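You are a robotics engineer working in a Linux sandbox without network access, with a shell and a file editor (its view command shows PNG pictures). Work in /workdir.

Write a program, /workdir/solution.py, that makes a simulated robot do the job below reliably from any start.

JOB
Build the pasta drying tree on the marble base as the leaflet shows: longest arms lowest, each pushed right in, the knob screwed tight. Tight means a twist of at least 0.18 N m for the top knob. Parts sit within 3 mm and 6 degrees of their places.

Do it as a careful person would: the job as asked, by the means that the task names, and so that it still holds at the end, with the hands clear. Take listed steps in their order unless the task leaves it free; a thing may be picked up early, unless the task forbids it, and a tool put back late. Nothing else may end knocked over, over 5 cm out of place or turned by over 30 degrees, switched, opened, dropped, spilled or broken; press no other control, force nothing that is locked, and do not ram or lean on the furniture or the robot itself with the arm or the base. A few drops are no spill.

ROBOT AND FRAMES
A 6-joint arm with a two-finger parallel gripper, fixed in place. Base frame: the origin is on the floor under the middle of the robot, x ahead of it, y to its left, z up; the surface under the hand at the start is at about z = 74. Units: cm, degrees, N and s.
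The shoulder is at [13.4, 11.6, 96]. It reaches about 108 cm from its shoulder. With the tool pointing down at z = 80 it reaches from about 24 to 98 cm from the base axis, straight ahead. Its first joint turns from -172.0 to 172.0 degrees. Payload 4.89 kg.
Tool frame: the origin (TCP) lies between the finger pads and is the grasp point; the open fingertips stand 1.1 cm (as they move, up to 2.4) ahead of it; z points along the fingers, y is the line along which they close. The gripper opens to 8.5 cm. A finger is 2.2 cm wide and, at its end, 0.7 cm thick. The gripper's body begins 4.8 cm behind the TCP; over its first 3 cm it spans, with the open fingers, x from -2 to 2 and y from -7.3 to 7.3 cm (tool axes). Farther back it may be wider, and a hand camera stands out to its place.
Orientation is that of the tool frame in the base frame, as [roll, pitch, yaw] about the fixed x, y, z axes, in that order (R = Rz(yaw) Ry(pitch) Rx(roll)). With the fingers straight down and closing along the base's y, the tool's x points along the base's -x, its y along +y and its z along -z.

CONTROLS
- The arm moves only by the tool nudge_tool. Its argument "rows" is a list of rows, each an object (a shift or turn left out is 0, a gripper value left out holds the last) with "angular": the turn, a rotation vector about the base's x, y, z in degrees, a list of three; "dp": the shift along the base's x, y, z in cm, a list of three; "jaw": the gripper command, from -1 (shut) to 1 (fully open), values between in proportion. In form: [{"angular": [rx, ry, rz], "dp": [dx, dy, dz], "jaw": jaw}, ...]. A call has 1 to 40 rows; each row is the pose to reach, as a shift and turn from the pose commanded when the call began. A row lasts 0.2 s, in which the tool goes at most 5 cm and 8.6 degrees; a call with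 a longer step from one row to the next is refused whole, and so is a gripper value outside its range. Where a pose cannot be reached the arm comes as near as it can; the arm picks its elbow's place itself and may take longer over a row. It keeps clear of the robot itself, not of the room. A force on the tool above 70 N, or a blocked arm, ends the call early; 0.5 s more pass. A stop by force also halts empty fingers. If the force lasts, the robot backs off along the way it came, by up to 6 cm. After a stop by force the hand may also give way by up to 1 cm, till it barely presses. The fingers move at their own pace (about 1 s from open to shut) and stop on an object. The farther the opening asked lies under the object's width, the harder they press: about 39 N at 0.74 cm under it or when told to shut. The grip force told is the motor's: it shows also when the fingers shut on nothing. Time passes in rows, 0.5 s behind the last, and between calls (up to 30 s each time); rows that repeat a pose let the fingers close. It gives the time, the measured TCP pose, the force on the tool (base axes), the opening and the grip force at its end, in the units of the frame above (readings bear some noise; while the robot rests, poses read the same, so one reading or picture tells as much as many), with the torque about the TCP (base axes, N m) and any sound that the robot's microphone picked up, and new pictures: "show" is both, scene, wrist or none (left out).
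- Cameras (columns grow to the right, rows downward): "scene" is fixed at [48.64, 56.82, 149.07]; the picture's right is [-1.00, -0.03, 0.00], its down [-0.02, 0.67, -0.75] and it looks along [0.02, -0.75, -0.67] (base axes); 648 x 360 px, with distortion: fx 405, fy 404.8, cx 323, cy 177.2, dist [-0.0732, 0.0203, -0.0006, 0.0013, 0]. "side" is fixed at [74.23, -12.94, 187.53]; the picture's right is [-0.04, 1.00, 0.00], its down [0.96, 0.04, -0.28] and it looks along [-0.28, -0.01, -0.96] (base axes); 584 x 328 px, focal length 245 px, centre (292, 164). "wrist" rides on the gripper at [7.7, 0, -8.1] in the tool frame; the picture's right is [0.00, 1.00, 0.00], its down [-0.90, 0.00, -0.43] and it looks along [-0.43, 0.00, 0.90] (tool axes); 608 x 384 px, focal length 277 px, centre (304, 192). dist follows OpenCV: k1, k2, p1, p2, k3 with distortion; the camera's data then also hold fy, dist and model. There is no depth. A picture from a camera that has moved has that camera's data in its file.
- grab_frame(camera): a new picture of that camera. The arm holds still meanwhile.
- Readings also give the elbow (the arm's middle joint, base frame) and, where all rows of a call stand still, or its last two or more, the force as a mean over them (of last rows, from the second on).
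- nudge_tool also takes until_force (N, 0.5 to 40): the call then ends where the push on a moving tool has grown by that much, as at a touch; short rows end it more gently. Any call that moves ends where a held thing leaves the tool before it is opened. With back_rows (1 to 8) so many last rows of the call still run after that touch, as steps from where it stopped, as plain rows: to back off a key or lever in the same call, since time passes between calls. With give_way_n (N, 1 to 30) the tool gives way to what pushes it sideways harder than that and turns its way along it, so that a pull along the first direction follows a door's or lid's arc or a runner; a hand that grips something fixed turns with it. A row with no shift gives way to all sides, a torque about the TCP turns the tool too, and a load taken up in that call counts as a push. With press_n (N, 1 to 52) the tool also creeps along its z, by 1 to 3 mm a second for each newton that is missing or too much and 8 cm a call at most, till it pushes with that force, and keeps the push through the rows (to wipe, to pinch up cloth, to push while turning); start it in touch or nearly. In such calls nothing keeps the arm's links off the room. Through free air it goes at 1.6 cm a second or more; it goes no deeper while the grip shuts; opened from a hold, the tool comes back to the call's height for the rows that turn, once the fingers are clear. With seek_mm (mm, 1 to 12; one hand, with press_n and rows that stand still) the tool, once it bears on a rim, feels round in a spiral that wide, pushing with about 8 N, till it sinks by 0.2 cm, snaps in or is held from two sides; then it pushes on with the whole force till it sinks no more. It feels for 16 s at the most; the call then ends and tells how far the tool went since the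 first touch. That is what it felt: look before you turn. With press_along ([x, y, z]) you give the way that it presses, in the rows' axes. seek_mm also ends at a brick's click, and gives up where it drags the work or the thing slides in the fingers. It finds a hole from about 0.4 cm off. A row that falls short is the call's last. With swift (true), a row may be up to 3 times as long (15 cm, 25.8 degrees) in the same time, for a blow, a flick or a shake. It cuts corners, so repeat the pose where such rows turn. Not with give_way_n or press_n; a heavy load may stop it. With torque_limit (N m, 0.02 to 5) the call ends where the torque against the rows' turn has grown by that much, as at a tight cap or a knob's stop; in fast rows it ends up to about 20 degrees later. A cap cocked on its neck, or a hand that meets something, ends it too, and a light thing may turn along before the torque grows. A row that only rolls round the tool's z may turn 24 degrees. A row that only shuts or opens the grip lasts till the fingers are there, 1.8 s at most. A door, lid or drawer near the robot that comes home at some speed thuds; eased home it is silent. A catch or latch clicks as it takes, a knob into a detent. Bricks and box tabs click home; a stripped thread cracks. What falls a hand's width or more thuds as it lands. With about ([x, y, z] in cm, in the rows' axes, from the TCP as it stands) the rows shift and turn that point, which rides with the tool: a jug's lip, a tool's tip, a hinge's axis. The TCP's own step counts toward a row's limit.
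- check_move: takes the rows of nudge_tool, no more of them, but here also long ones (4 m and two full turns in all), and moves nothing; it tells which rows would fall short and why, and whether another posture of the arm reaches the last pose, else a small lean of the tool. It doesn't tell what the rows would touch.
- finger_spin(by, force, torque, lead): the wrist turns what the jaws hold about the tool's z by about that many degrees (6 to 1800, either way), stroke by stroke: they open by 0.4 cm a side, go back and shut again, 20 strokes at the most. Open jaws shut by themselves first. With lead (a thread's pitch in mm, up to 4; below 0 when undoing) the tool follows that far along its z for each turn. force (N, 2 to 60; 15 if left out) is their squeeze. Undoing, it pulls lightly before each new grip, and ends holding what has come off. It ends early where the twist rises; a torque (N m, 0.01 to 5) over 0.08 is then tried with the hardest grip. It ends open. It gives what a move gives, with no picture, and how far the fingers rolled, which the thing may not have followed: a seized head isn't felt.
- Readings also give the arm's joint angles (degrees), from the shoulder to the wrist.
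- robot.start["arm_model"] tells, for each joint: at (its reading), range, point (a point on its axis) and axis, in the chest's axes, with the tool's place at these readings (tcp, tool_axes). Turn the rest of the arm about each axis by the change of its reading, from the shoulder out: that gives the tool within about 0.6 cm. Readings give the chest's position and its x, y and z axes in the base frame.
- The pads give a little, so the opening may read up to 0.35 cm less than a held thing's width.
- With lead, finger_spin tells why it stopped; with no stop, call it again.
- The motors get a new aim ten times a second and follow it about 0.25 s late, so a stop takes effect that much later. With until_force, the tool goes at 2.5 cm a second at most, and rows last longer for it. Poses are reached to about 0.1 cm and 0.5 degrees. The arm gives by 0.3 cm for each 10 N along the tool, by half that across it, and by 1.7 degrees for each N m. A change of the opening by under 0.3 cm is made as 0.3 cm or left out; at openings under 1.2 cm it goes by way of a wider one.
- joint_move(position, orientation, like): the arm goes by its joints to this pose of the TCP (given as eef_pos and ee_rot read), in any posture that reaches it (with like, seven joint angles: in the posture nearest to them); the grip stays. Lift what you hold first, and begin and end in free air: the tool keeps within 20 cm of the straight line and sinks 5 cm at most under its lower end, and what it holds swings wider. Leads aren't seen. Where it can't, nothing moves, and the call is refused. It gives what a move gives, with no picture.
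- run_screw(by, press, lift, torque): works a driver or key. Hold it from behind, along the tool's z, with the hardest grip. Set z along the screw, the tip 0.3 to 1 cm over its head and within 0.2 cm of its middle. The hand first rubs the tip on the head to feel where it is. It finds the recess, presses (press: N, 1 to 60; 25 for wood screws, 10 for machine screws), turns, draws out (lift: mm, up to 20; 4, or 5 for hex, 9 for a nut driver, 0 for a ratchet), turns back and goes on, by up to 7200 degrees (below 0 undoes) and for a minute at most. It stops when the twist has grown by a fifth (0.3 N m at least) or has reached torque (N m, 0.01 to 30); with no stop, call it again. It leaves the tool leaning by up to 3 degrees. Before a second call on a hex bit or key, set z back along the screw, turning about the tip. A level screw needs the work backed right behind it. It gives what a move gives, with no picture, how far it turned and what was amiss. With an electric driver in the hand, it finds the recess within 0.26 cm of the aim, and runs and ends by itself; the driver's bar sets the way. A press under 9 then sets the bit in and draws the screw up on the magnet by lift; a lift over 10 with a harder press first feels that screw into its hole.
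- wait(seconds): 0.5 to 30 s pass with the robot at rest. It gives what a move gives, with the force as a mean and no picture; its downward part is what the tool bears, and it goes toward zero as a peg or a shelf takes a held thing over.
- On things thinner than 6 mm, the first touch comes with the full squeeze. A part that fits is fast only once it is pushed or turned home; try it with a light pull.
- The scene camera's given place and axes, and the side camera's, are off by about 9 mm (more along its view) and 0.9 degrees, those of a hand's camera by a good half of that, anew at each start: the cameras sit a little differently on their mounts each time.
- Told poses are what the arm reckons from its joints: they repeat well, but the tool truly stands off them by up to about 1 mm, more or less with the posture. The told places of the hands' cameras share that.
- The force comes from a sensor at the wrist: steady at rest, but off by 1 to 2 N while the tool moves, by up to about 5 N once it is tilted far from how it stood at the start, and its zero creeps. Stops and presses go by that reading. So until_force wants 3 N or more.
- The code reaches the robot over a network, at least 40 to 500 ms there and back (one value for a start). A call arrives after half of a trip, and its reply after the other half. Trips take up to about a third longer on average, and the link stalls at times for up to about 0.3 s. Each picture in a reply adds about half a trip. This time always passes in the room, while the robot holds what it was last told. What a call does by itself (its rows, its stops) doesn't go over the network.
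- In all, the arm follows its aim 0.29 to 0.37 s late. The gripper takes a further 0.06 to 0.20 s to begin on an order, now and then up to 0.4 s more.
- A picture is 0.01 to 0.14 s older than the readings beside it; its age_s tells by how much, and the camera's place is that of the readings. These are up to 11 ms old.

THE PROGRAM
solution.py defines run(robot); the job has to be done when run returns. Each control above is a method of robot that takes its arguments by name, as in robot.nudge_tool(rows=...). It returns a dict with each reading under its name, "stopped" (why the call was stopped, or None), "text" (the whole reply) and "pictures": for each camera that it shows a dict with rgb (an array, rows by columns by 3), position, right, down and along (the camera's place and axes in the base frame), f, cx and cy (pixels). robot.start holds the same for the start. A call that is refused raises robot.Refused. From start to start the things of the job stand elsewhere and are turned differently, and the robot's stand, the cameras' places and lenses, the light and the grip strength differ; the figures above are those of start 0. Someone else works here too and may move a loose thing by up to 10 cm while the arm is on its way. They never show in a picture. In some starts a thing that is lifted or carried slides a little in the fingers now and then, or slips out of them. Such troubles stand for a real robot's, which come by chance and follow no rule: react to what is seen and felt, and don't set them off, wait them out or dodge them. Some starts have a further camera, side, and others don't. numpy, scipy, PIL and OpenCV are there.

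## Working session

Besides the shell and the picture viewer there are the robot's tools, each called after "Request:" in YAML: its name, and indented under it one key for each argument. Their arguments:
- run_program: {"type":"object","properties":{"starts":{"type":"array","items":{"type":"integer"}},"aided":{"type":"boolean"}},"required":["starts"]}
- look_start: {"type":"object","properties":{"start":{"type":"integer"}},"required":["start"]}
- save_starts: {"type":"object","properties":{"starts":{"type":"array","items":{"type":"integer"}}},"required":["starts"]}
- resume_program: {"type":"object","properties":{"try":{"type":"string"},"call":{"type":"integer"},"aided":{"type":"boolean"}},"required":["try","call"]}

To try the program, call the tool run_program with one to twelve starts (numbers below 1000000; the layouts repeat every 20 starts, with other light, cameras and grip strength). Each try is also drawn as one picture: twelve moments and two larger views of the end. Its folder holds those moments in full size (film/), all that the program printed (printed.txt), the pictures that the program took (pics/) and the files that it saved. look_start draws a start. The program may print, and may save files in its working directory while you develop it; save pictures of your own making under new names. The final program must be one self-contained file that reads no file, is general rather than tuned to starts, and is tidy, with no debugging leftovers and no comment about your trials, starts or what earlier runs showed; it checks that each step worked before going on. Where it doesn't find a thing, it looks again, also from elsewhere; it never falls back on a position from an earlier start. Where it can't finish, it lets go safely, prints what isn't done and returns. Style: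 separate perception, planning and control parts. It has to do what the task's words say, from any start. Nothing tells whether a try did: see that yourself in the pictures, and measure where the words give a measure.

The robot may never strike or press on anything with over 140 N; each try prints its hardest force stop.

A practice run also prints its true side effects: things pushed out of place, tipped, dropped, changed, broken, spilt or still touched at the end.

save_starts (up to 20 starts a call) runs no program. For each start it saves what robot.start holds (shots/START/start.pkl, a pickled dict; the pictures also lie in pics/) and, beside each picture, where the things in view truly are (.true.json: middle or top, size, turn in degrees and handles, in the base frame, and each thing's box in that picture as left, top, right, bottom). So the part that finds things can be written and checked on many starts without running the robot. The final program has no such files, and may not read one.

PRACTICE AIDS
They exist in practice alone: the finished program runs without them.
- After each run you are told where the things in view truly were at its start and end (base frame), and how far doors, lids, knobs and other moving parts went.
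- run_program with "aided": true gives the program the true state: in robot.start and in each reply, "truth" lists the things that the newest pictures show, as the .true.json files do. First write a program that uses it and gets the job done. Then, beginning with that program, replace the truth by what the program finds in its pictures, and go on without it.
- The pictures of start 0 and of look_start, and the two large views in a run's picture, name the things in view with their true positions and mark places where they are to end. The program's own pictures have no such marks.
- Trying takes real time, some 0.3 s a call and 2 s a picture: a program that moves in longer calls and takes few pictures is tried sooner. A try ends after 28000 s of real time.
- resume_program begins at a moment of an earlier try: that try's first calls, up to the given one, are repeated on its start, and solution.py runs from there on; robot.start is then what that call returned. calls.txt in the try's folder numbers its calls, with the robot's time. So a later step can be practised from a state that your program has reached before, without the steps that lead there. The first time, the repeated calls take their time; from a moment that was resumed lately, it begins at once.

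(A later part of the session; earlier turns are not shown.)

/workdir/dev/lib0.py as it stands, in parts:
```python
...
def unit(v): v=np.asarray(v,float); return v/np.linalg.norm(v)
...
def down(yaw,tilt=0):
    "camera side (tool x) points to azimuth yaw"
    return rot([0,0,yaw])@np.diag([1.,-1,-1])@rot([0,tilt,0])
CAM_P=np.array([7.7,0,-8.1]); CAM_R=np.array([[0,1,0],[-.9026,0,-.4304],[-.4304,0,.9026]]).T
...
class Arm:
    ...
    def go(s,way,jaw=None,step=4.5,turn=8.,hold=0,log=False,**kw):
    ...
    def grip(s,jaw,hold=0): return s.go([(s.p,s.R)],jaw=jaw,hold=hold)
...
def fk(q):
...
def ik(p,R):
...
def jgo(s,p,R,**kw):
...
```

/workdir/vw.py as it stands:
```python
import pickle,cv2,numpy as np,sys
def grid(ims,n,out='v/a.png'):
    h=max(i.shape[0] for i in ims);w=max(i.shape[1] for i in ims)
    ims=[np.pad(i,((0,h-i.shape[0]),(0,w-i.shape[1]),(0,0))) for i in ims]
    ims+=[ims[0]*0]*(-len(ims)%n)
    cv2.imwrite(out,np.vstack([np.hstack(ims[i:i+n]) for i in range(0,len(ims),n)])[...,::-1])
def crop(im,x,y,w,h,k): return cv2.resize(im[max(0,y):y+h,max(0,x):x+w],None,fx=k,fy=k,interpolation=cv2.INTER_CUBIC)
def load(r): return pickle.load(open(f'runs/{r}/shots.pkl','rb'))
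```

Request:
run_program:
  starts: [0]
  aided: true

```text
start 0: the program ran to its end; ended at 40 s after 146 calls; force stops 0; side effects: none; picture: runs/012_start0/film.png
truly, at the start (base frame, cm): marble base middle [57.3, -23.8, 88.0], turned -136.0 degrees; long sleeve middle [15.4, -61.5, 79.0], turned -179.0 degrees; pale hub middle [75.7, -11.9, 75.2], turned 151.0 degrees; long arm middle [77.2, 9.7, 76.1], turned -60.0 degrees; long arm middle [28.3, -35.0, 76.1], turned -18.0 degrees; long arm middle [66.1, 3.3, 76.1], turned -60.0 degrees; long arm middle [26.3, -41.1, 76.1], turned -18.0 degrees; short sleeve middle [23.6, -58.0, 75.8], turned 81.0 degrees; dark hub middle [51.0, -9.3, 75.2], turned -33.0 degrees; medium arm middle [71.6, 6.5, 76.1], turned -60.0 degrees; medium arm middle [24.3, -47.1, 76.1], turned -18.0 degrees; medium arm middle [29.4, -32.0, 76.1], turned -18.0 degrees; medium arm middle [68.9, 4.9, 76.1], turned -60.0 degrees; short sleeve middle [62.0, -40.6, 75.8], turned 151.0 degrees; pale hub middle [94.3, -18.7, 75.2], turned -37.0 degrees; short arm middle [63.3, 1.7, 76.1], turned -60.0 degrees
truly, at the end (base frame, cm): marble base middle [57.3, -23.8, 88.0], turned -136.0 degrees; long sleeve middle [15.4, -61.5, 79.0], turned -179.0 degrees; pale hub middle [75.7, -11.9, 75.2], turned 151.0 degrees; long arm middle [77.2, 9.7, 76.1], turned -60.0 degrees; long arm middle [28.3, -35.0, 76.1], turned -18.0 degrees; long arm middle [66.1, 3.3, 76.1], turned -60.0 degrees; long arm middle [26.3, -41.1, 76.1], turned -18.0 degrees; short sleeve middle [23.6, -58.0, 75.8], turned 81.0 degrees; dark hub middle [51.0, -9.3, 75.2], turned -33.0 degrees; medium arm middle [71.6, 6.5, 76.1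], turned -60.0 degrees; medium arm middle [24.3, -47.1, 76.1], turned -18.0 degrees; medium arm middle [29.4, -32.0, 76.1], turned -18.0 degrees; medium arm middle [68.9, 4.9, 76.1], turned -60.0 degrees; short sleeve middle [62.0, -40.6, 75.8], turned 151.0 degrees; pale hub middle [94.3, -18.7, 75.2], turned -37.0 degrees; short arm middle [63.3, 1.7, 76.1], turned -60.0 degrees
 t 4.3 p [59.38, 23.04, 113.58] e [-0.01  0.02 -0.06] F [-0.1, -0.5, 0.3] T [0.08, -0.01, -0.01] w 8.53 | 
q5 -> 168
30  107  150  150   -    -   150  150   -    - 
60  127  150  156   -    -   150  156   -    - 
90   -   150  153   -    -   150  156   -    - 
120   -   147  153   -    -   147  153   -   127
150   -   147  153   -    -   147  153  162  107
180   -   150  153   -    -   150  153  136  101
210  165  153  156   -    -   153  150  118   98
240  150  150  156  168  153  150  121  104   92
q5 -> 6
30   -    -    -    -    -    -    -    18   71
60   -    -    -    -    -    -    -    -    52
90   -    -    -    -    -    -    -    -    - 
120   52   -    -    -    -    -    -    -    - 
150   71   18   -    -    -    -    -    -    - 
180   77   43   -    -    -    -    -    -    - 
210   83   62   27   -    -    -    -    -    - 
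240   86   74   58   21   -    -    -    -    - 
every row is in reach
```

```bash
cd /workdir
cat > dev/e11.py <<'E'
def view(target,yaw,lean,dist,row):
    R=down(yaw,25.5+lean);C=R@CAM_R;ray=unit(C@[0,(row-192)/277,1])
    return np.array(target)-ray*dist-R@CAM_P,R
def ok(p,R):
    q=ik(p,R)
    return q is not None and 25<q[4]<140 and abs(q[5])<165 and q[2]>15 and p[2]>103.8
def run(robot):
    a=Arm(robot)
    base=np.array([t for t in robot.start['truth'] if 'base' in t['name']][0]['centre'])
    def snap(tag):
        a.go([(a.p,a.R)],show='wrist');pic=dict(a.last['pictures']['wrist']);pic['tag']=tag
        for k in ('eef_pos','ee_rot','grip_width','truth'): pic[k]=a.last.get(k)
        a.shots.append(pic)
    def hop(p,R):
        z=max(113,p[2],a.p[2]);q0=ik(a.p,a.R);q1=ik(p,R)
        if a.p[2]<110: a.go([(np.r_[a.p[:2],110],a.R)])
        pm=np.r_[p[:2],max(p[2],110)]
        q0=ik(a.p,a.R);q1=ik(pm,R)
        if q0 is None or q1 is None: return False
        n=int(np.abs(q1-q0).max()/140)+1
        for i in range(1,n+1): a.jgo(*fk(q0+(q1-q0)*i/n)[:2])
        if p[2]<110: a.go([(p,R)])
        return True
    a.go([(np.r_[a.p[:2],125],a.R)]);snap('high')
    e1=np.array([-.707,-.707,0]);e2=np.array([.707,-.707,0])
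    k=0
    for u,v in ((-42,-6),(-42,14),(-14,14),(-14,-6),(14,-6),(14,14),(42,14),(42,-6)):
        t=np.r_[base[:2],74]+u*e1+v*e2;best=None;want=(-110,110)[k//4];k+=1
        for yaw in range(0,360,10):
            for lean in range(-45,30,5):
                p,R=view(t,yaw,lean,46,140)
                if ok(p,R) and p[2]>106:
                    c=abs(lean+10.6)+.1*abs(ik(p,R)[5]-want)
                    if best is None or c<best[0]: best=(c,p,R)
        if best and hop(*best[1:]): snap('survey')
    top=np.r_[base[:2],100.7];az=np.degrees(np.arctan2(base[1],base[0]-6))+180
    for d in (-140,-85,-30,25,80,135):
        p,R=view(top,az+d,-47,9.5,110)
        if ok(p,R) and hop(p,R): snap('rod')
        else: print('skip',d,p,ik(p,R))
    a.go([(np.r_[a.p[:2],112],a.R)]);a.grip(-1);snap('shut')
    pickle.dump(a.shots,open('shots.pkl','wb'))
E
cat dev/lib0.py dev/e11.py > solution.py
```

```text
(no output)
```

Request:
run_program:
  starts: [3]
  aided: true

```text
start 3: the program ran to its end; ended at 79 s after 49 calls; force stops 0; side effects: none; picture: runs/013_start3/film.png
truly, at the start (base frame, cm): marble base middle [56.2, -53.2, 88.0], turned 145.0 degrees; long sleeve middle [13.7, -78.0, 79.0], turned 46.0 degrees; pale hub middle [60.4, -34.9, 75.2], turned 140.0 degrees; long arm middle [93.0, -20.2, 76.1], turned -61.0 degrees; long arm middle [31.9, -57.9, 76.1], turned -31.0 degrees; long arm middle [81.8, -26.4, 76.1], turned -61.0 degrees; long arm middle [28.5, -63.4, 76.1], turned -31.0 degrees; short sleeve middle [30.0, -87.7, 75.8], turned -58.0 degrees; dark hub middle [82.5, -50.7, 75.2], turned -37.0 degrees; medium arm middle [87.4, -23.3, 76.1], turned -61.0 degrees; medium arm middle [25.2, -68.9, 76.1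], turned -31.0 degrees; medium arm middle [33.5, -55.2, 76.1], turned -31.0 degrees; medium arm middle [84.6, -24.9, 76.1], turned -61.0 degrees; short sleeve middle [22.2, -87.7, 75.8], turned 120.0 degrees; pale hub middle [93.4, -34.5, 75.2], turned -124.0 degrees; short arm middle [79.0, -27.9, 76.1], turned -61.0 degrees
truly, at the end (base frame, cm): marble base middle [56.2, -53.2, 88.0], turned 145.0 degrees; long sleeve middle [13.7, -78.0, 79.0], turned 46.0 degrees; pale hub middle [60.4, -34.9, 75.2], turned 140.0 degrees; long arm middle [93.0, -20.2, 76.1], turned -61.0 degrees; long arm middle [31.9, -57.9, 76.1], turned -31.0 degrees; long arm middle [81.8, -26.4, 76.1], turned -61.0 degrees; long arm middle [28.5, -63.4, 76.1], turned -31.0 degrees; short sleeve middle [30.0, -87.7, 75.8], turned -58.0 degrees; dark hub middle [82.5, -50.7, 75.2], turned -37.0 degrees; medium arm middle [87.4, -23.3, 76.1], turned -61.0 degrees; medium arm middle [25.2, -68.9, 76.1], turned -31.0 degrees; medium arm middle [33.5, -55.2, 76.1], turned -31.0 degrees; medium arm middle [84.6, -24.9, 76.1], turned -61.0 degrees; short sleeve middle [22.2, -87.7, 75.8], turned 120.0 degrees; pale hub middle [93.4, -34.5, 75.2], turned -124.0 degrees; short arm middle [79.0, -27.9, 76.1], turned -61.0 degrees
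```

```bash
cd /workdir; python3 -c "
from vw import *
S=load('013_start3');print([s['tag'] for s in S]);grid([cv2.resize(s['rgb'],None,fx=.75,fy=.75,interpolation=cv2.INTER_AREA) for s in S],4)"
```

```text
['high', 'survey', 'survey', 'survey', 'survey', 'survey', 'survey', 'survey', 'survey', 'rod', 'rod', 'rod', 'rod', 'rod', 'rod', 'shut']
```

View /workdir/v/a.png

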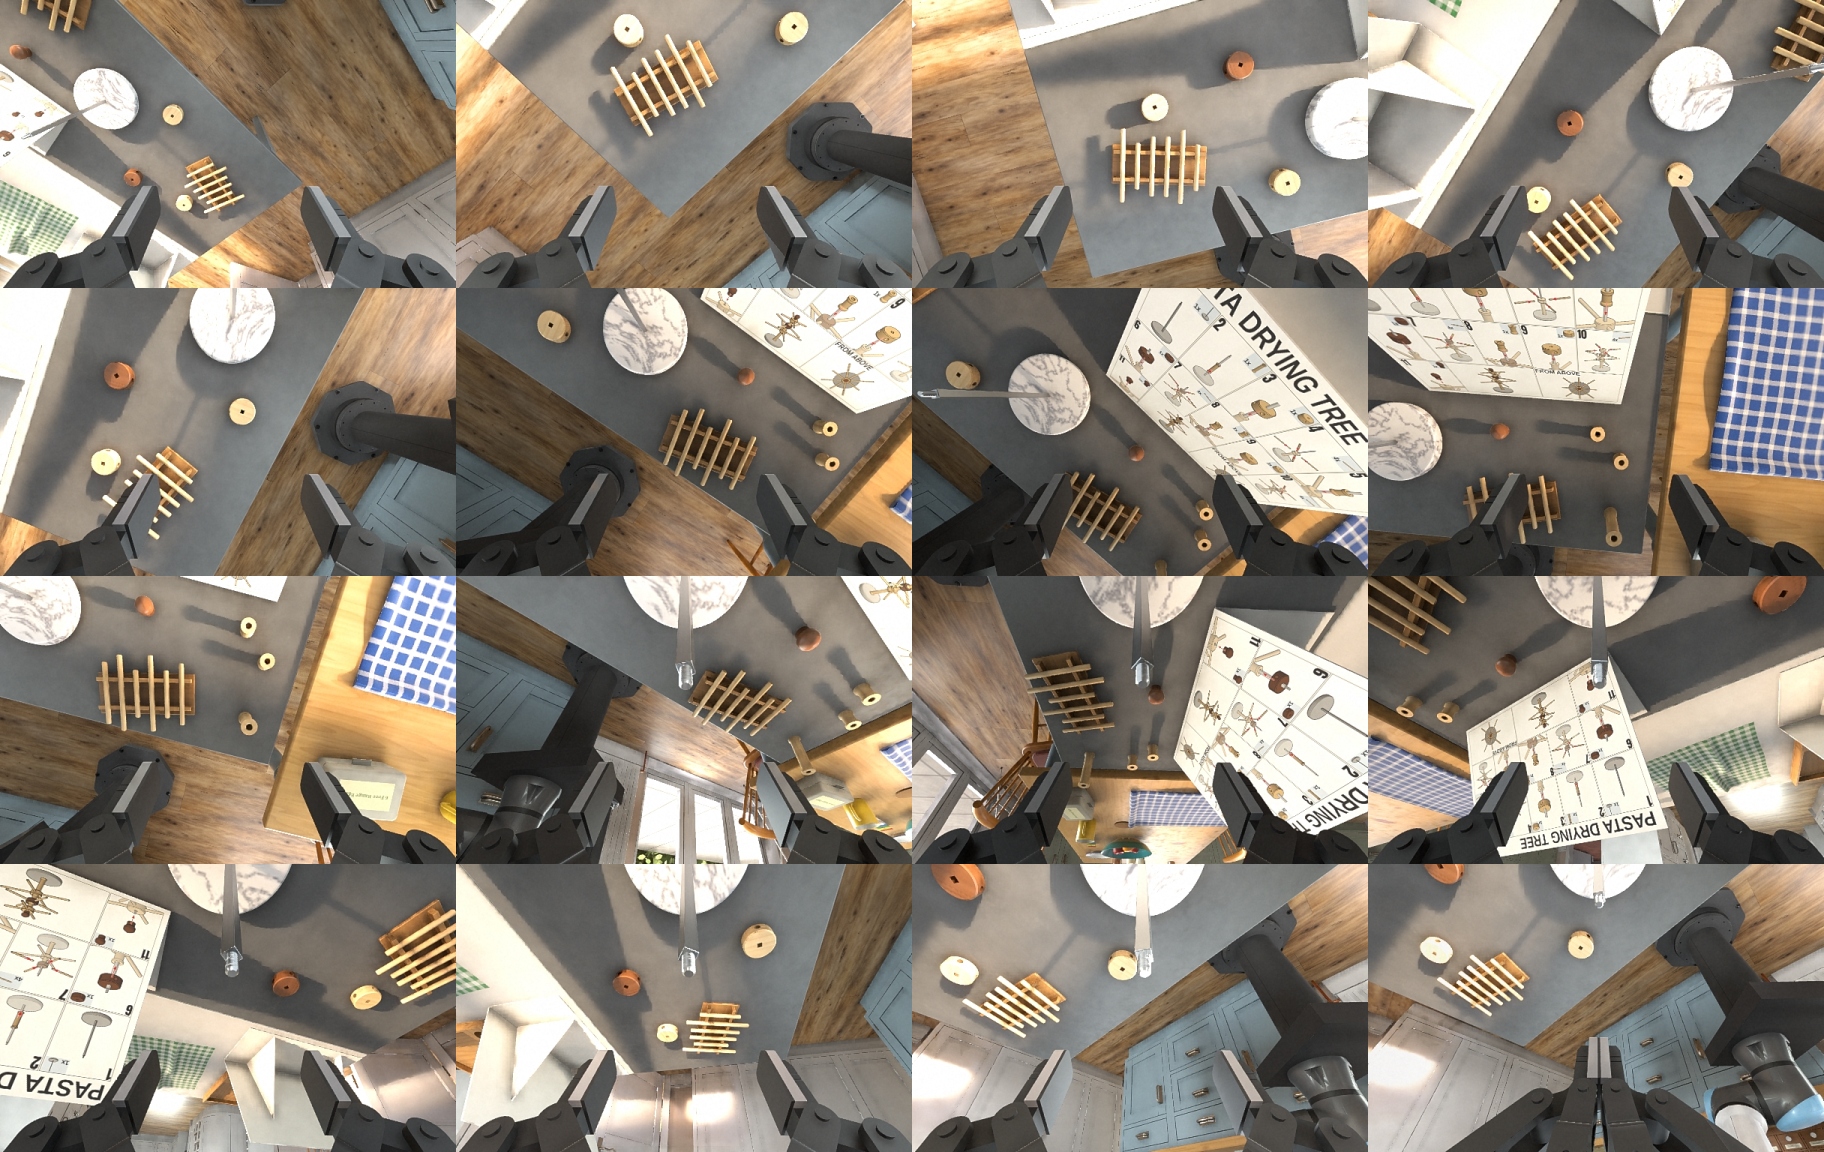

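```bash
cd /workdir && ls -la . dev runs v 2>/dev/null | head -120 && cat dev/lib0.py
```

```text
.:
total 56
drwxr-xr-x  8 agent agent 4096 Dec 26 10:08 .
drwxr-xr-x 22 root  root  4096 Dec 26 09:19 ..
drwxr-xr-x  2 agent agent 4096 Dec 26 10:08 dev
-rw-r--r--  1 agent agent  892 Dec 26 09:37 ortho.py
drwxr-xr-x  2 agent agent 4096 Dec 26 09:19 pics
drwxr-xr-x 14 agent agent 4096 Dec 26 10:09 runs
drwxr-xr-x 22 agent agent 4096 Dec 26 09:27 shots
-rw-r--r--  1 agent agent 8098 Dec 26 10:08 solution.py
drwxr-xr-x  3 agent agent 4096 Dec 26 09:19 start0
-rw-r--r--  1 agent agent  730 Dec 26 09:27 tr.py
drwxr-xr-x  2 agent agent 4096 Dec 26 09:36 v
-rw-r--r--  1 agent agent  519 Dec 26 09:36 vw.py

dev:
total 60
drwxr-xr-x 2 agent agent 4096 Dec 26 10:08 .
drwxr-xr-x 8 agent agent 4096 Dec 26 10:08 ..
-rw-r--r-- 1 agent agent  693 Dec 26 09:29 e1.py
-rw-r--r-- 1 agent agent  889 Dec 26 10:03 e10.py
-rw-r--r-- 1 agent agent 1987 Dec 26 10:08 e11.py
-rw-r--r-- 1 agent agent  843 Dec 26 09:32 e2.py
-rw-r--r-- 1 agent agent 1156 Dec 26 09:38 e3.py
-rw-r--r-- 1 agent agent 1038 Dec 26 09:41 e4.py
-rw-r--r-- 1 agent agent 1417 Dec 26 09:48 e5.py
-rw-r--r-- 1 agent agent  835 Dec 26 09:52 e6.py
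-rw-r--r-- 1 agent agent 1107 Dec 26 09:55 e7.py
-rw-r--r-- 1 agent agent 1040 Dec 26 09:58 e8.py
-rw-r--r-- 1 agent agent 1691 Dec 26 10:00 e9.py
-rw-r--r-- 1 agent agent 6111 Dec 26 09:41 lib0.py

runs:
total 56
drwxr-xr-x 14 agent agent 4096 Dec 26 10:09 .
drwxr-xr-x  8 agent agent 4096 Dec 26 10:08 ..
drwxr-xr-x  3 agent agent 4096 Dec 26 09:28 002_start5
drwxr-xr-x  4 agent agent 4096 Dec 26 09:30 003_start0
drwxr-xr-x  4 agent agent 4096 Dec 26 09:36 004_start0
drwxr-xr-x  4 agent agent 4096 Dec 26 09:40 005_start0
drwxr-xr-x  4 agent agent 4096 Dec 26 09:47 006_start0
drwxr-xr-x  4 agent agent 4096 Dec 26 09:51 007_start0
drwxr-xr-x  4 agent agent 4096 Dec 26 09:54 008_start0
drwxr-xr-x  4 agent agent 4096 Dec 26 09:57 009_start0
drwxr-xr-x  4 agent agent 4096 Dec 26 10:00 010_start0
drwxr-xr-x  4 agent agent 4096 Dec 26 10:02 011_start0
drwxr-xr-x  4 agent agent 4096 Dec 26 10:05 012_start0
drwxr-xr-x  4 agent agent 4096 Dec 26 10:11 013_start3

v:
total 39708
drwxr-xr-x 2 agent agent    4096 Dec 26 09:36 .
drwxr-xr-x 8 agent agent    4096 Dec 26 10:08 ..
-rw-r--r-- 1 agent agent 3450803 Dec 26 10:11 a.png
-rw-r--r-- 1 agent agent 2181626 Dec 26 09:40 b.png
-rw-r--r-- 1 agent agent 1335017 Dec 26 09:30 l0.png
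-rw-r--r-- 1 agent agent 1367025 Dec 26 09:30 l1.png
-rw-r--r-- 1 agent agent 1380497 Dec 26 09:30 l2.png
-rw-r--r-- 1 agent agent 1316225 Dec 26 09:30 l3.png
-rw-r--r-- 1 agent agent 1314948 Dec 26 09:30 l4.png
-rw-r--r-- 1 agent agent 1286122 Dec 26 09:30 l5.png
-rw-r--r-- 1 agent agent 1223621 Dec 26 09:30 l6.png
-rw-r--r-- 1 agent agent 1212192 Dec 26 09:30 l7.png
-rw-r--r-- 1 agent agent 1285254 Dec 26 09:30 l8.png
-rw-r--r-- 1 agent agent 4777982 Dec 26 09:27 ov0.png
-rw-r--r-- 1 agent agent 4695200 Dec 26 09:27 ov12.png
-rw-r--r-- 1 agent agent 4678986 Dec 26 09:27 ov16.png
-rw-r--r-- 1 agent agent 4500857 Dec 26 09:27 ov4.png
-rw-r--r-- 1 agent agent 4617257 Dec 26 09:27 ov8.png
import numpy as np, pickle, cv2
from scipy.spatial.transform import Rotation as Rot
np.set_printoptions(precision=3,suppress=True,linewidth=160)
def unit(v): v=np.asarray(v,float); return v/np.linalg.norm(v)
def rot(v): return Rot.from_rotvec(np.radians(v)).as_matrix()
def rv(R): return np.degrees(Rot.from_matrix(R).as_rotvec())
def eul(e): return Rot.from_euler('xyz',e,degrees=True).as_matrix()
def down(yaw,tilt=0):
    "camera side (tool x) points to azimuth yaw"
    return rot([0,0,yaw])@np.diag([1.,-1,-1])@rot([0,tilt,0])
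CAM_P=np.array([7.7,0,-8.1]); CAM_R=np.array([[0,1,0],[-.9026,0,-.4304],[-.4304,0,.9026]]).T
def cam_pose(pos,target,dn):
    a=unit(np.array(target,float)-pos); r=unit(np.cross(dn,a)); d=np.cross(a,r)
    R=np.c_[r,d,a]@CAM_R.T
    return np.array(pos)-R@CAM_P,R
class Arm:
    def __init__(s,robot):
        s.r=robot; s.last=robot.start; s.sync(); s.jaw=1.; s.shots=[]
    def sync(s):
        s.p=np.array(s.last['eef_pos'],float); s.R=eul(s.last['ee_rot'])
    def rows(s,way,step=4.5,turn=8.):
        rows=[];p0,R0=s.p,s.R
        for p,R in way:
            p=np.array(p,float);w=rv(R@R0.T)
            n=max(1,int(np.ceil(max(np.linalg.norm(p-p0)/step,np.linalg.norm(w)/turn))))
            for i in range(1,n+1):
                rows.append((p0+(p-p0)*i/n,rot(w*i/n)@R0))
            p0,R0=p,R
        return rows
    def go(s,way,jaw=None,step=4.5,turn=8.,hold=0,log=False,**kw):
        if jaw is not None: s.jaw=jaw
        rows=s.rows(way,step,turn); rows+=[rows[-1]]*hold
        while rows:
            ch,rows=rows[:40],rows[40:]
            s.last=s.r.nudge_tool(rows=[dict(dp=(p-s.p).tolist(),angular=rv(R@s.R.T).tolist(),jaw=s.jaw) for p,R in ch],**kw)
            s.p,s.R=ch[-1]
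            if log: s.log()
            if s.last['stopped']:
                s.sync(); break
        return s.last
    def log(s,tag=''):
        l=s.last
        print(tag,'t',l['time_s'],'p',l['eef_pos'],'err',np.array(l['eef_pos'])-s.p,rv(eul(l['ee_rot'])@s.R.T),'F',l['force'],'T',l['torque'],'w',l['grip_width'],l['grasp_force'],'q',l['joint angles'])
    def grip(s,jaw,hold=0): return s.go([(s.p,s.R)],jaw=jaw,hold=hold)
    def shot(s,tag='',cam='wrist'):
        r=s.r.grab_frame(camera=cam); pic=dict(r['pictures'][cam]); pic['tag']=tag
        for k in ('eef_pos','ee_rot','grip_width','truth'): pic[k]=r.get(k,s.last.get(k))
        s.shots.append(pic); pickle.dump(s.shots,open('shots.pkl','wb')); return r
EZ=np.array([0,0,1.]); S0=np.array([6,0,96.])
L1,L2,D4,D5,D6=42.5,39.2,13.4,10.,24.21
LO=np.array([-170,-95,2,-66,-170,-175.]);HI=np.array([170,112,164,273,170,175.])
def fk(q):
    q1,q2,q3,q4,q5,q6=np.radians(q)
    ex=np.array([np.cos(q1),np.sin(q1),0]);ey=np.cross(EZ,ex)
    E=S0+L1*(np.sin(q2)*ex+np.cos(q2)*EZ)+.7*ey
    W1=E+L2*(np.sin(q2+q3)*ex+np.cos(q2+q3)*EZ)
    ph=q2+q3-q4;a=np.cos(ph)*ex-np.sin(ph)*EZ;d=-np.sin(ph)*ex-np.cos(ph)*EZ
    W2=W1+12.7*ey;W=W2+D5*a
    z=d*np.sin(q5)+ey*np.cos(q5);x=-a*np.cos(q6)+np.cross(z,-a)*np.sin(q6)
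    return W+D6*z,np.c_[x,np.cross(z,x),z],(E,W1,W2,W)
def ik(p,R):
    z=R[:,2];W=np.array(p)-D6*z-S0;r=np.hypot(W[0],W[1])
    q1=np.arctan2(W[1],W[0])-np.arcsin(D4/r)
    ex=np.array([np.cos(q1),np.sin(q1),0]);ey=np.cross(EZ,ex)
    q5=np.arccos(z@ey);ph=np.arctan2(-z@ex,-z[2]);a=np.cos(ph)*ex-np.sin(ph)*EZ
    V=W-D5*a;u,v=V@ex,V[2];c=(u*u+v*v-L1*L1-L2*L2)/(2*L1*L2)
    if abs(c)>1: return None
    q3=np.arccos(c);q2=np.arctan2(u,v)-np.arctan2(L2*np.sin(q3),L1+L2*c)
    q6=np.arctan2(R[:,0]@np.cross(z,-a),R[:,0]@-a)
    q=np.degrees([q1,q2,q3,q2+q3-ph,q5,q6])
    return q if np.all(q>LO+1) and np.all(q<HI-1) else None
def jgo(s,p,R,**kw):
    q0,q1=ik(s.p,s.R),ik(p,R)
    if q1 is None: print('NO IK',p);return False
    n=int(np.abs(q1-q0).max()/1.)+2
    P=[fk(q0+(q1-q0)*t)[:2] for t in np.linspace(0,1,n)]
    way=[];lp,lR=s.p,s.R
    for i in range(1,n):
        if i==n-1 or np.linalg.norm(P[i+1][0]-lp)>4.4 or np.linalg.norm(rv(P[i+1][1]@lR.T))>7.9:
            way.append(P[i]);lp,lR=P[i]
    s.go(way,**kw);return True
Arm.jgo=jgo
def look(target,yaw,lean,dist):
    "camera looks at target, along azimuth yaw leaning lean deg from straight down (lean<0: looks back towards fingers)"
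    R=down(yaw,25.5+lean);a=R@CAM_R[:,2]
    return np.array(target)-a*dist-R@CAM_P,R
def visit(s,p,R,zsafe=110,**kw):
    if ik(p,R) is None: print('NO IK',p);return False
    if s.p[2]<zsafe: s.go([(np.r_[s.p[:2],zsafe],s.R)])
    s.jgo(np.r_[p[:2],max(zsafe,p[2])],R)
    s.go([(p,R)],hold=1,**kw);return True
Arm.visit=visit
def spheres(q):
    p,R,(E,W1,W2,W)=fk(q)
    T=np.array([[0,4.6,0,1.5],[0,-4.6,0,1.5],[0,5.5,-4,2.5],[0,-5.5,-4,2.5],[0,0,-8,4],[0,0,-12,4.5],[0,0,-18,4.5],[7.7,0,-9,3.2]])
    C=[np.r_[p+R@t[:3],t[3]] for t in T]+[np.r_[W,6],np.r_[W2,6],np.r_[W1,6],np.r_[(W1+W2)/2,6]]+[np.r_[W1+(E-W1)*t,5] for t in (.2,.4,.6)]
    return np.array(C)
def obst0():
    P=[[57.3,-23.8,z] for z in np.arange(76,102.2,1)]+[[15.4,-61.5,84]]
    for u in np.linspace(0,1,15):
        for v in np.linspace(0,1,12):
            P.append(np.array([53.3,-42.7,74])+u*np.array([-29.1,-28.3,0])+v*np.array([9.3,-9.1,26.5]))
    return np.array(P)
def clear(p,R,P=None):
    q=ik(p,R)
    if q is None: return -99
    C=spheres(q);P=obst0() if P is None else P
    return min((np.linalg.norm(C[:,None,:3]-P,axis=2)-C[:,3:]).min(),(C[2:,2]-C[2:,3]-77).min())
def colclear(p,R): return min(clear(p+[0,0,h],R) for h in np.arange(0,max(1,112-p[2]),2))
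def hdir(y): return np.array([np.cos(np.radians(y)),np.sin(np.radians(y)),0])
def tru(r,name,near=None):
    T=[t for t in (r.get('truth') or []) if name in t['name']]
    if near is not None: T=sorted(T,key=lambda t:np.linalg.norm(np.array(t['centre'])-near))[:1]
    return [(t['name'],t['centre'],t['yaw'],t['tilt'],t['foot_top_z']) for t in T]
def slog(s,tag=''):
    l=s.last
    print(tag,'t',l['time_s'],'p',l['eef_pos'],'e',np.round(np.array(l['eef_pos'])-s.p,2),'F',l['force'],'T',l['torque'],'w',l['grip_width'],'|',(l['stopped'] or '')[:60], *[x for x in l['text'].split('\n') if 'sound' in x or 'hear' in x or 'click' in x])
Arm.log=slog
```

```bash
cd /workdir && cat dev/e11.py && cat vw.py tr.py ortho.py
```

```text
def view(target,yaw,lean,dist,row):
    R=down(yaw,25.5+lean);C=R@CAM_R;ray=unit(C@[0,(row-192)/277,1])
    return np.array(target)-ray*dist-R@CAM_P,R
def ok(p,R):
    q=ik(p,R)
    return q is not None and 25<q[4]<140 and abs(q[5])<165 and q[2]>15 and p[2]>103.8
def run(robot):
    a=Arm(robot)
    base=np.array([t for t in robot.start['truth'] if 'base' in t['name']][0]['centre'])
    def snap(tag):
        a.go([(a.p,a.R)],show='wrist');pic=dict(a.last['pictures']['wrist']);pic['tag']=tag
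        for k in ('eef_pos','ee_rot','grip_width','truth'): pic[k]=a.last.get(k)
        a.shots.append(pic)
    def hop(p,R):
        z=max(113,p[2],a.p[2]);q0=ik(a.p,a.R);q1=ik(p,R)
        if a.p[2]<110: a.go([(np.r_[a.p[:2],110],a.R)])
        pm=np.r_[p[:2],max(p[2],110)]
        q0=ik(a.p,a.R);q1=ik(pm,R)
        if q0 is None or q1 is None: return False
        n=int(np.abs(q1-q0).max()/140)+1
        for i in range(1,n+1): a.jgo(*fk(q0+(q1-q0)*i/n)[:2])
        if p[2]<110: a.go([(p,R)])
        return True
    a.go([(np.r_[a.p[:2],125],a.R)]);snap('high')
    e1=np.array([-.707,-.707,0]);e2=np.array([.707,-.707,0])
    k=0
    for u,v in ((-42,-6),(-42,14),(-14,14),(-14,-6),(14,-6),(14,14),(42,14),(42,-6)):
        t=np.r_[base[:2],74]+u*e1+v*e2;best=None;want=(-110,110)[k//4];k+=1
        for yaw in range(0,360,10):
            for lean in range(-45,30,5):
                p,R=view(t,yaw,lean,46,140)
                if ok(p,R) and p[2]>106:
                    c=abs(lean+10.6)+.1*abs(ik(p,R)[5]-want)
                    if best is None or c<best[0]: best=(c,p,R)
        if best and hop(*best[1:]): snap('survey')
    top=np.r_[base[:2],100.7];az=np.degrees(np.arctan2(base[1],base[0]-6))+180
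    for d in (-140,-85,-30,25,80,135):
        p,R=view(top,az+d,-47,9.5,110)
        if ok(p,R) and hop(p,R): snap('rod')
        else: print('skip',d,p,ik(p,R))
    a.go([(np.r_[a.p[:2],112],a.R)]);a.grip(-1);snap('shut')
    pickle.dump(a.shots,open('shots.pkl','wb'))
import pickle,cv2,numpy as np,sys
def grid(ims,n,out='v/a.png'):
    h=max(i.shape[0] for i in ims);w=max(i.shape[1] for i in ims)
    ims=[np.pad(i,((0,h-i.shape[0]),(0,w-i.shape[1]),(0,0))) for i in ims]
    ims+=[ims[0]*0]*(-len(ims)%n)
    cv2.imwrite(out,np.vstack([np.hstack(ims[i:i+n]) for i in range(0,len(ims),n)])[...,::-1])
def crop(im,x,y,w,h,k): return cv2.resize(im[max(0,y):y+h,max(0,x):x+w],None,fx=k,fy=k,interpolation=cv2.INTER_CUBIC)
def load(r): return pickle.load(open(f'runs/{r}/shots.pkl','rb'))
import json,glob,numpy as np
def truth(s):
    out={}
    for f in glob.glob(f'shots/{s}/pics/*.true.json'):
        for t in json.load(open(f))['things']:
            out[(t['name'],tuple(t['centre']))]=t
    return list(out.values())
if __name__=='__main__':
  for s in range(20):
    T=truth(s)
    print('--',s,len(T))
    print('; '.join(f"{t['name']} {t['centre'][0]:.0f},{t['centre'][1]:.0f} y{t['yaw']:.0f}" for t in sorted(T,key=lambda t:t['name']) if 'arm' not in t['name']))
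    if s<4: print('; '.join(f"{t['name']} {t['centre']} y{t['yaw']:.0f}" for t in sorted(T,key=lambda t:t['centre'][0]) if 'arm' in t['name']))
  print({(t['name'],tuple(t['size']),tuple(t['foot_top_z'])) for s in range(20) for t in truth(s)})
from vw import *
from tr import truth
def proj(p,X):
    d=X-p['position'];z=d@p['along'];x=d@p['right']/z;y=d@p['down']/z
    if p.get('dist') is not None:
        k1,k2,p1,p2,k3=p['dist'];r=x*x+y*y;s=1+k1*r+k2*r*r
        x,y=x*s+2*p1*x*y+p2*(r+2*x*x),y*s+p1*(r+2*y*y)+2*p2*x*y
    return p['cx']+p['f']*x,p['cy']+p.get('fy',p['f'])*y
ims=[]
for s in range(20):
    d=pickle.load(open(f'shots/{s}/start.pkl','rb'));p=d['pictures']['side']
    u,v=np.meshgrid(np.arange(-75,75,.39),np.arange(115,15,-.39))
    e1=np.array([-.707,-.707,0]);e2=np.array([.707,-.707,0])
    X=u[...,None]*e1+v[...,None]*e2+[0,0,74]
    a,b=proj(p,X);im=cv2.remap(p['rgb'],a.astype('f4'),b.astype('f4'),cv2.INTER_LINEAR)
    cv2.putText(im,str(s),(5,20),0,.7,(255,0,0),2);ims.append(im)
    print(s,sorted([round(float(np.hypot(t['centre'][0]-6,t['centre'][1])),1) for t in truth(s)])[-2:],end='; ')
grid(ims,5)
```

View /workdir/start0/pics/000_scene.png

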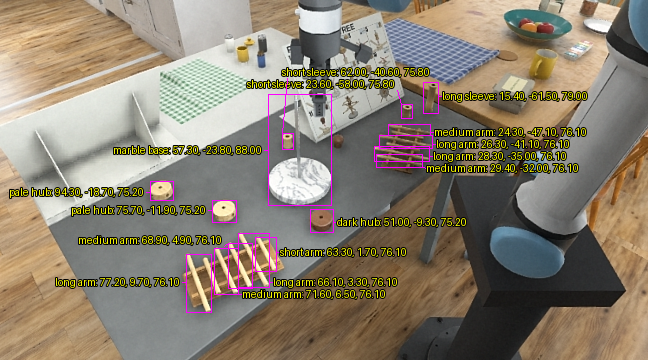

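```bash
cd /workdir && python -c "
from vw import *
S=load('013_start3')
print([s['tag'] for s in S]); print(S[0].keys())
grid([s['rgb'] for s in S[:9]],3,'v/a.png')
grid([s['rgb'] for s in S[9:]],3,'v/b.png')
import json
print(json.dumps(S[3]['truth'],indent=0)[:1500])
"; cat runs/013_start3/printed.txt | tail; ls runs/013_start3
```

```text
['high', 'survey', 'survey', 'survey', 'survey', 'survey', 'survey', 'survey', 'survey', 'rod', 'rod', 'rod', 'rod', 'rod', 'rod', 'shut']
dict_keys(['position', 'right', 'down', 'along', 'f', 'cx', 'cy', 'age_s', 'rgb', 'tag', 'eef_pos', 'ee_rot', 'grip_width', 'truth'])
[
{
"name": "marble base",
"centre": [
56.2,
-53.2,
88.0
],
"size": [
17.0,
17.0,
28.1
],
"yaw": 145.0,
"tilt": 0,
"foot_top_z": [
74.0,
102.1
]
},
{
"name": "long sleeve",
"centre": [
13.7,
-78.0,
79.0
],
"size": [
3.0,
3.0,
10.0
],
"yaw": 46.0,
"tilt": 0,
"foot_top_z": [
74.0,
84.0
]
},
{
"name": "pale hub",
"centre": [
60.4,
-34.9,
75.2
],
"size": [
5.6,
5.6,
2.4
],
"yaw": 140.0,
"tilt": 0,
"foot_top_z": [
74.0,
76.4
]
},
{
"name": "long arm",
"centre": [
93.0,
-20.2,
76.1
],
"size": [
16.0,
1.0,
1.0
],
"yaw": -61.0,
"tilt": 6,
"foot_top_z": [
75.5,
76.6
]
},
{
"name": "long arm",
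"centre": [
31.9,
-57.9,
76.1
],
"size": [
16.0,
1.0,
1.0
],
"yaw": -31.0,
"tilt": 6,
"foot_top_z": [
75.5,
76.6
]
},
{
"name": "long arm",
"centre": [
81.8,
-26.4,
76.1
],
"size": [
16.0,
1.0,
1.0
],
"yaw": -61.0,
"tilt": 6,
"foot_top_z": [
75.5,
76.6
]
},
{
"name": "long arm",
"centre": [
28.5,
-63.4,
76.1
],
"size": [
16.0,
1.0,
1.0
],
"yaw": -31.0,
"tilt": 6,
"foot_top_z": [
75.5,
76.6
]
},
{
"name": "short sleeve",
"centre": [
30.0,
-87.7,
75.8
],
"size": [
3.0,
3.0,
3.6
],
"yaw": -58.0,
"tilt": 0,
"foot_top_z": [
74.0,
77.6
]
},
{
"name": "dark hub",
"centre": [
82.5,
-50.7,
75.2
],
"size": [
5.6,
5.6,
2.4
],
"yaw": -37.0,
"tilt": 0,
"foot_top_z": [
74.0,
76.4
]
},
{
"name": "medium arm",
"centre": [
87.4,
-23.3,
76.1
],
"size": [
13.0,
1.0,
1.0
],
"yaw": -61.0,
"tilt": 7,
"foot_top_z": [
75.5,
76.7
]
},
{
"name": "medium arm",
"centre": [
25.2,
-68.9,
76.1
],
"size": [
13.0,
1.0,
1.0
],
"y
calls.txt
film
film.png
pics
printed.txt
shots.pkl
solution.py
```

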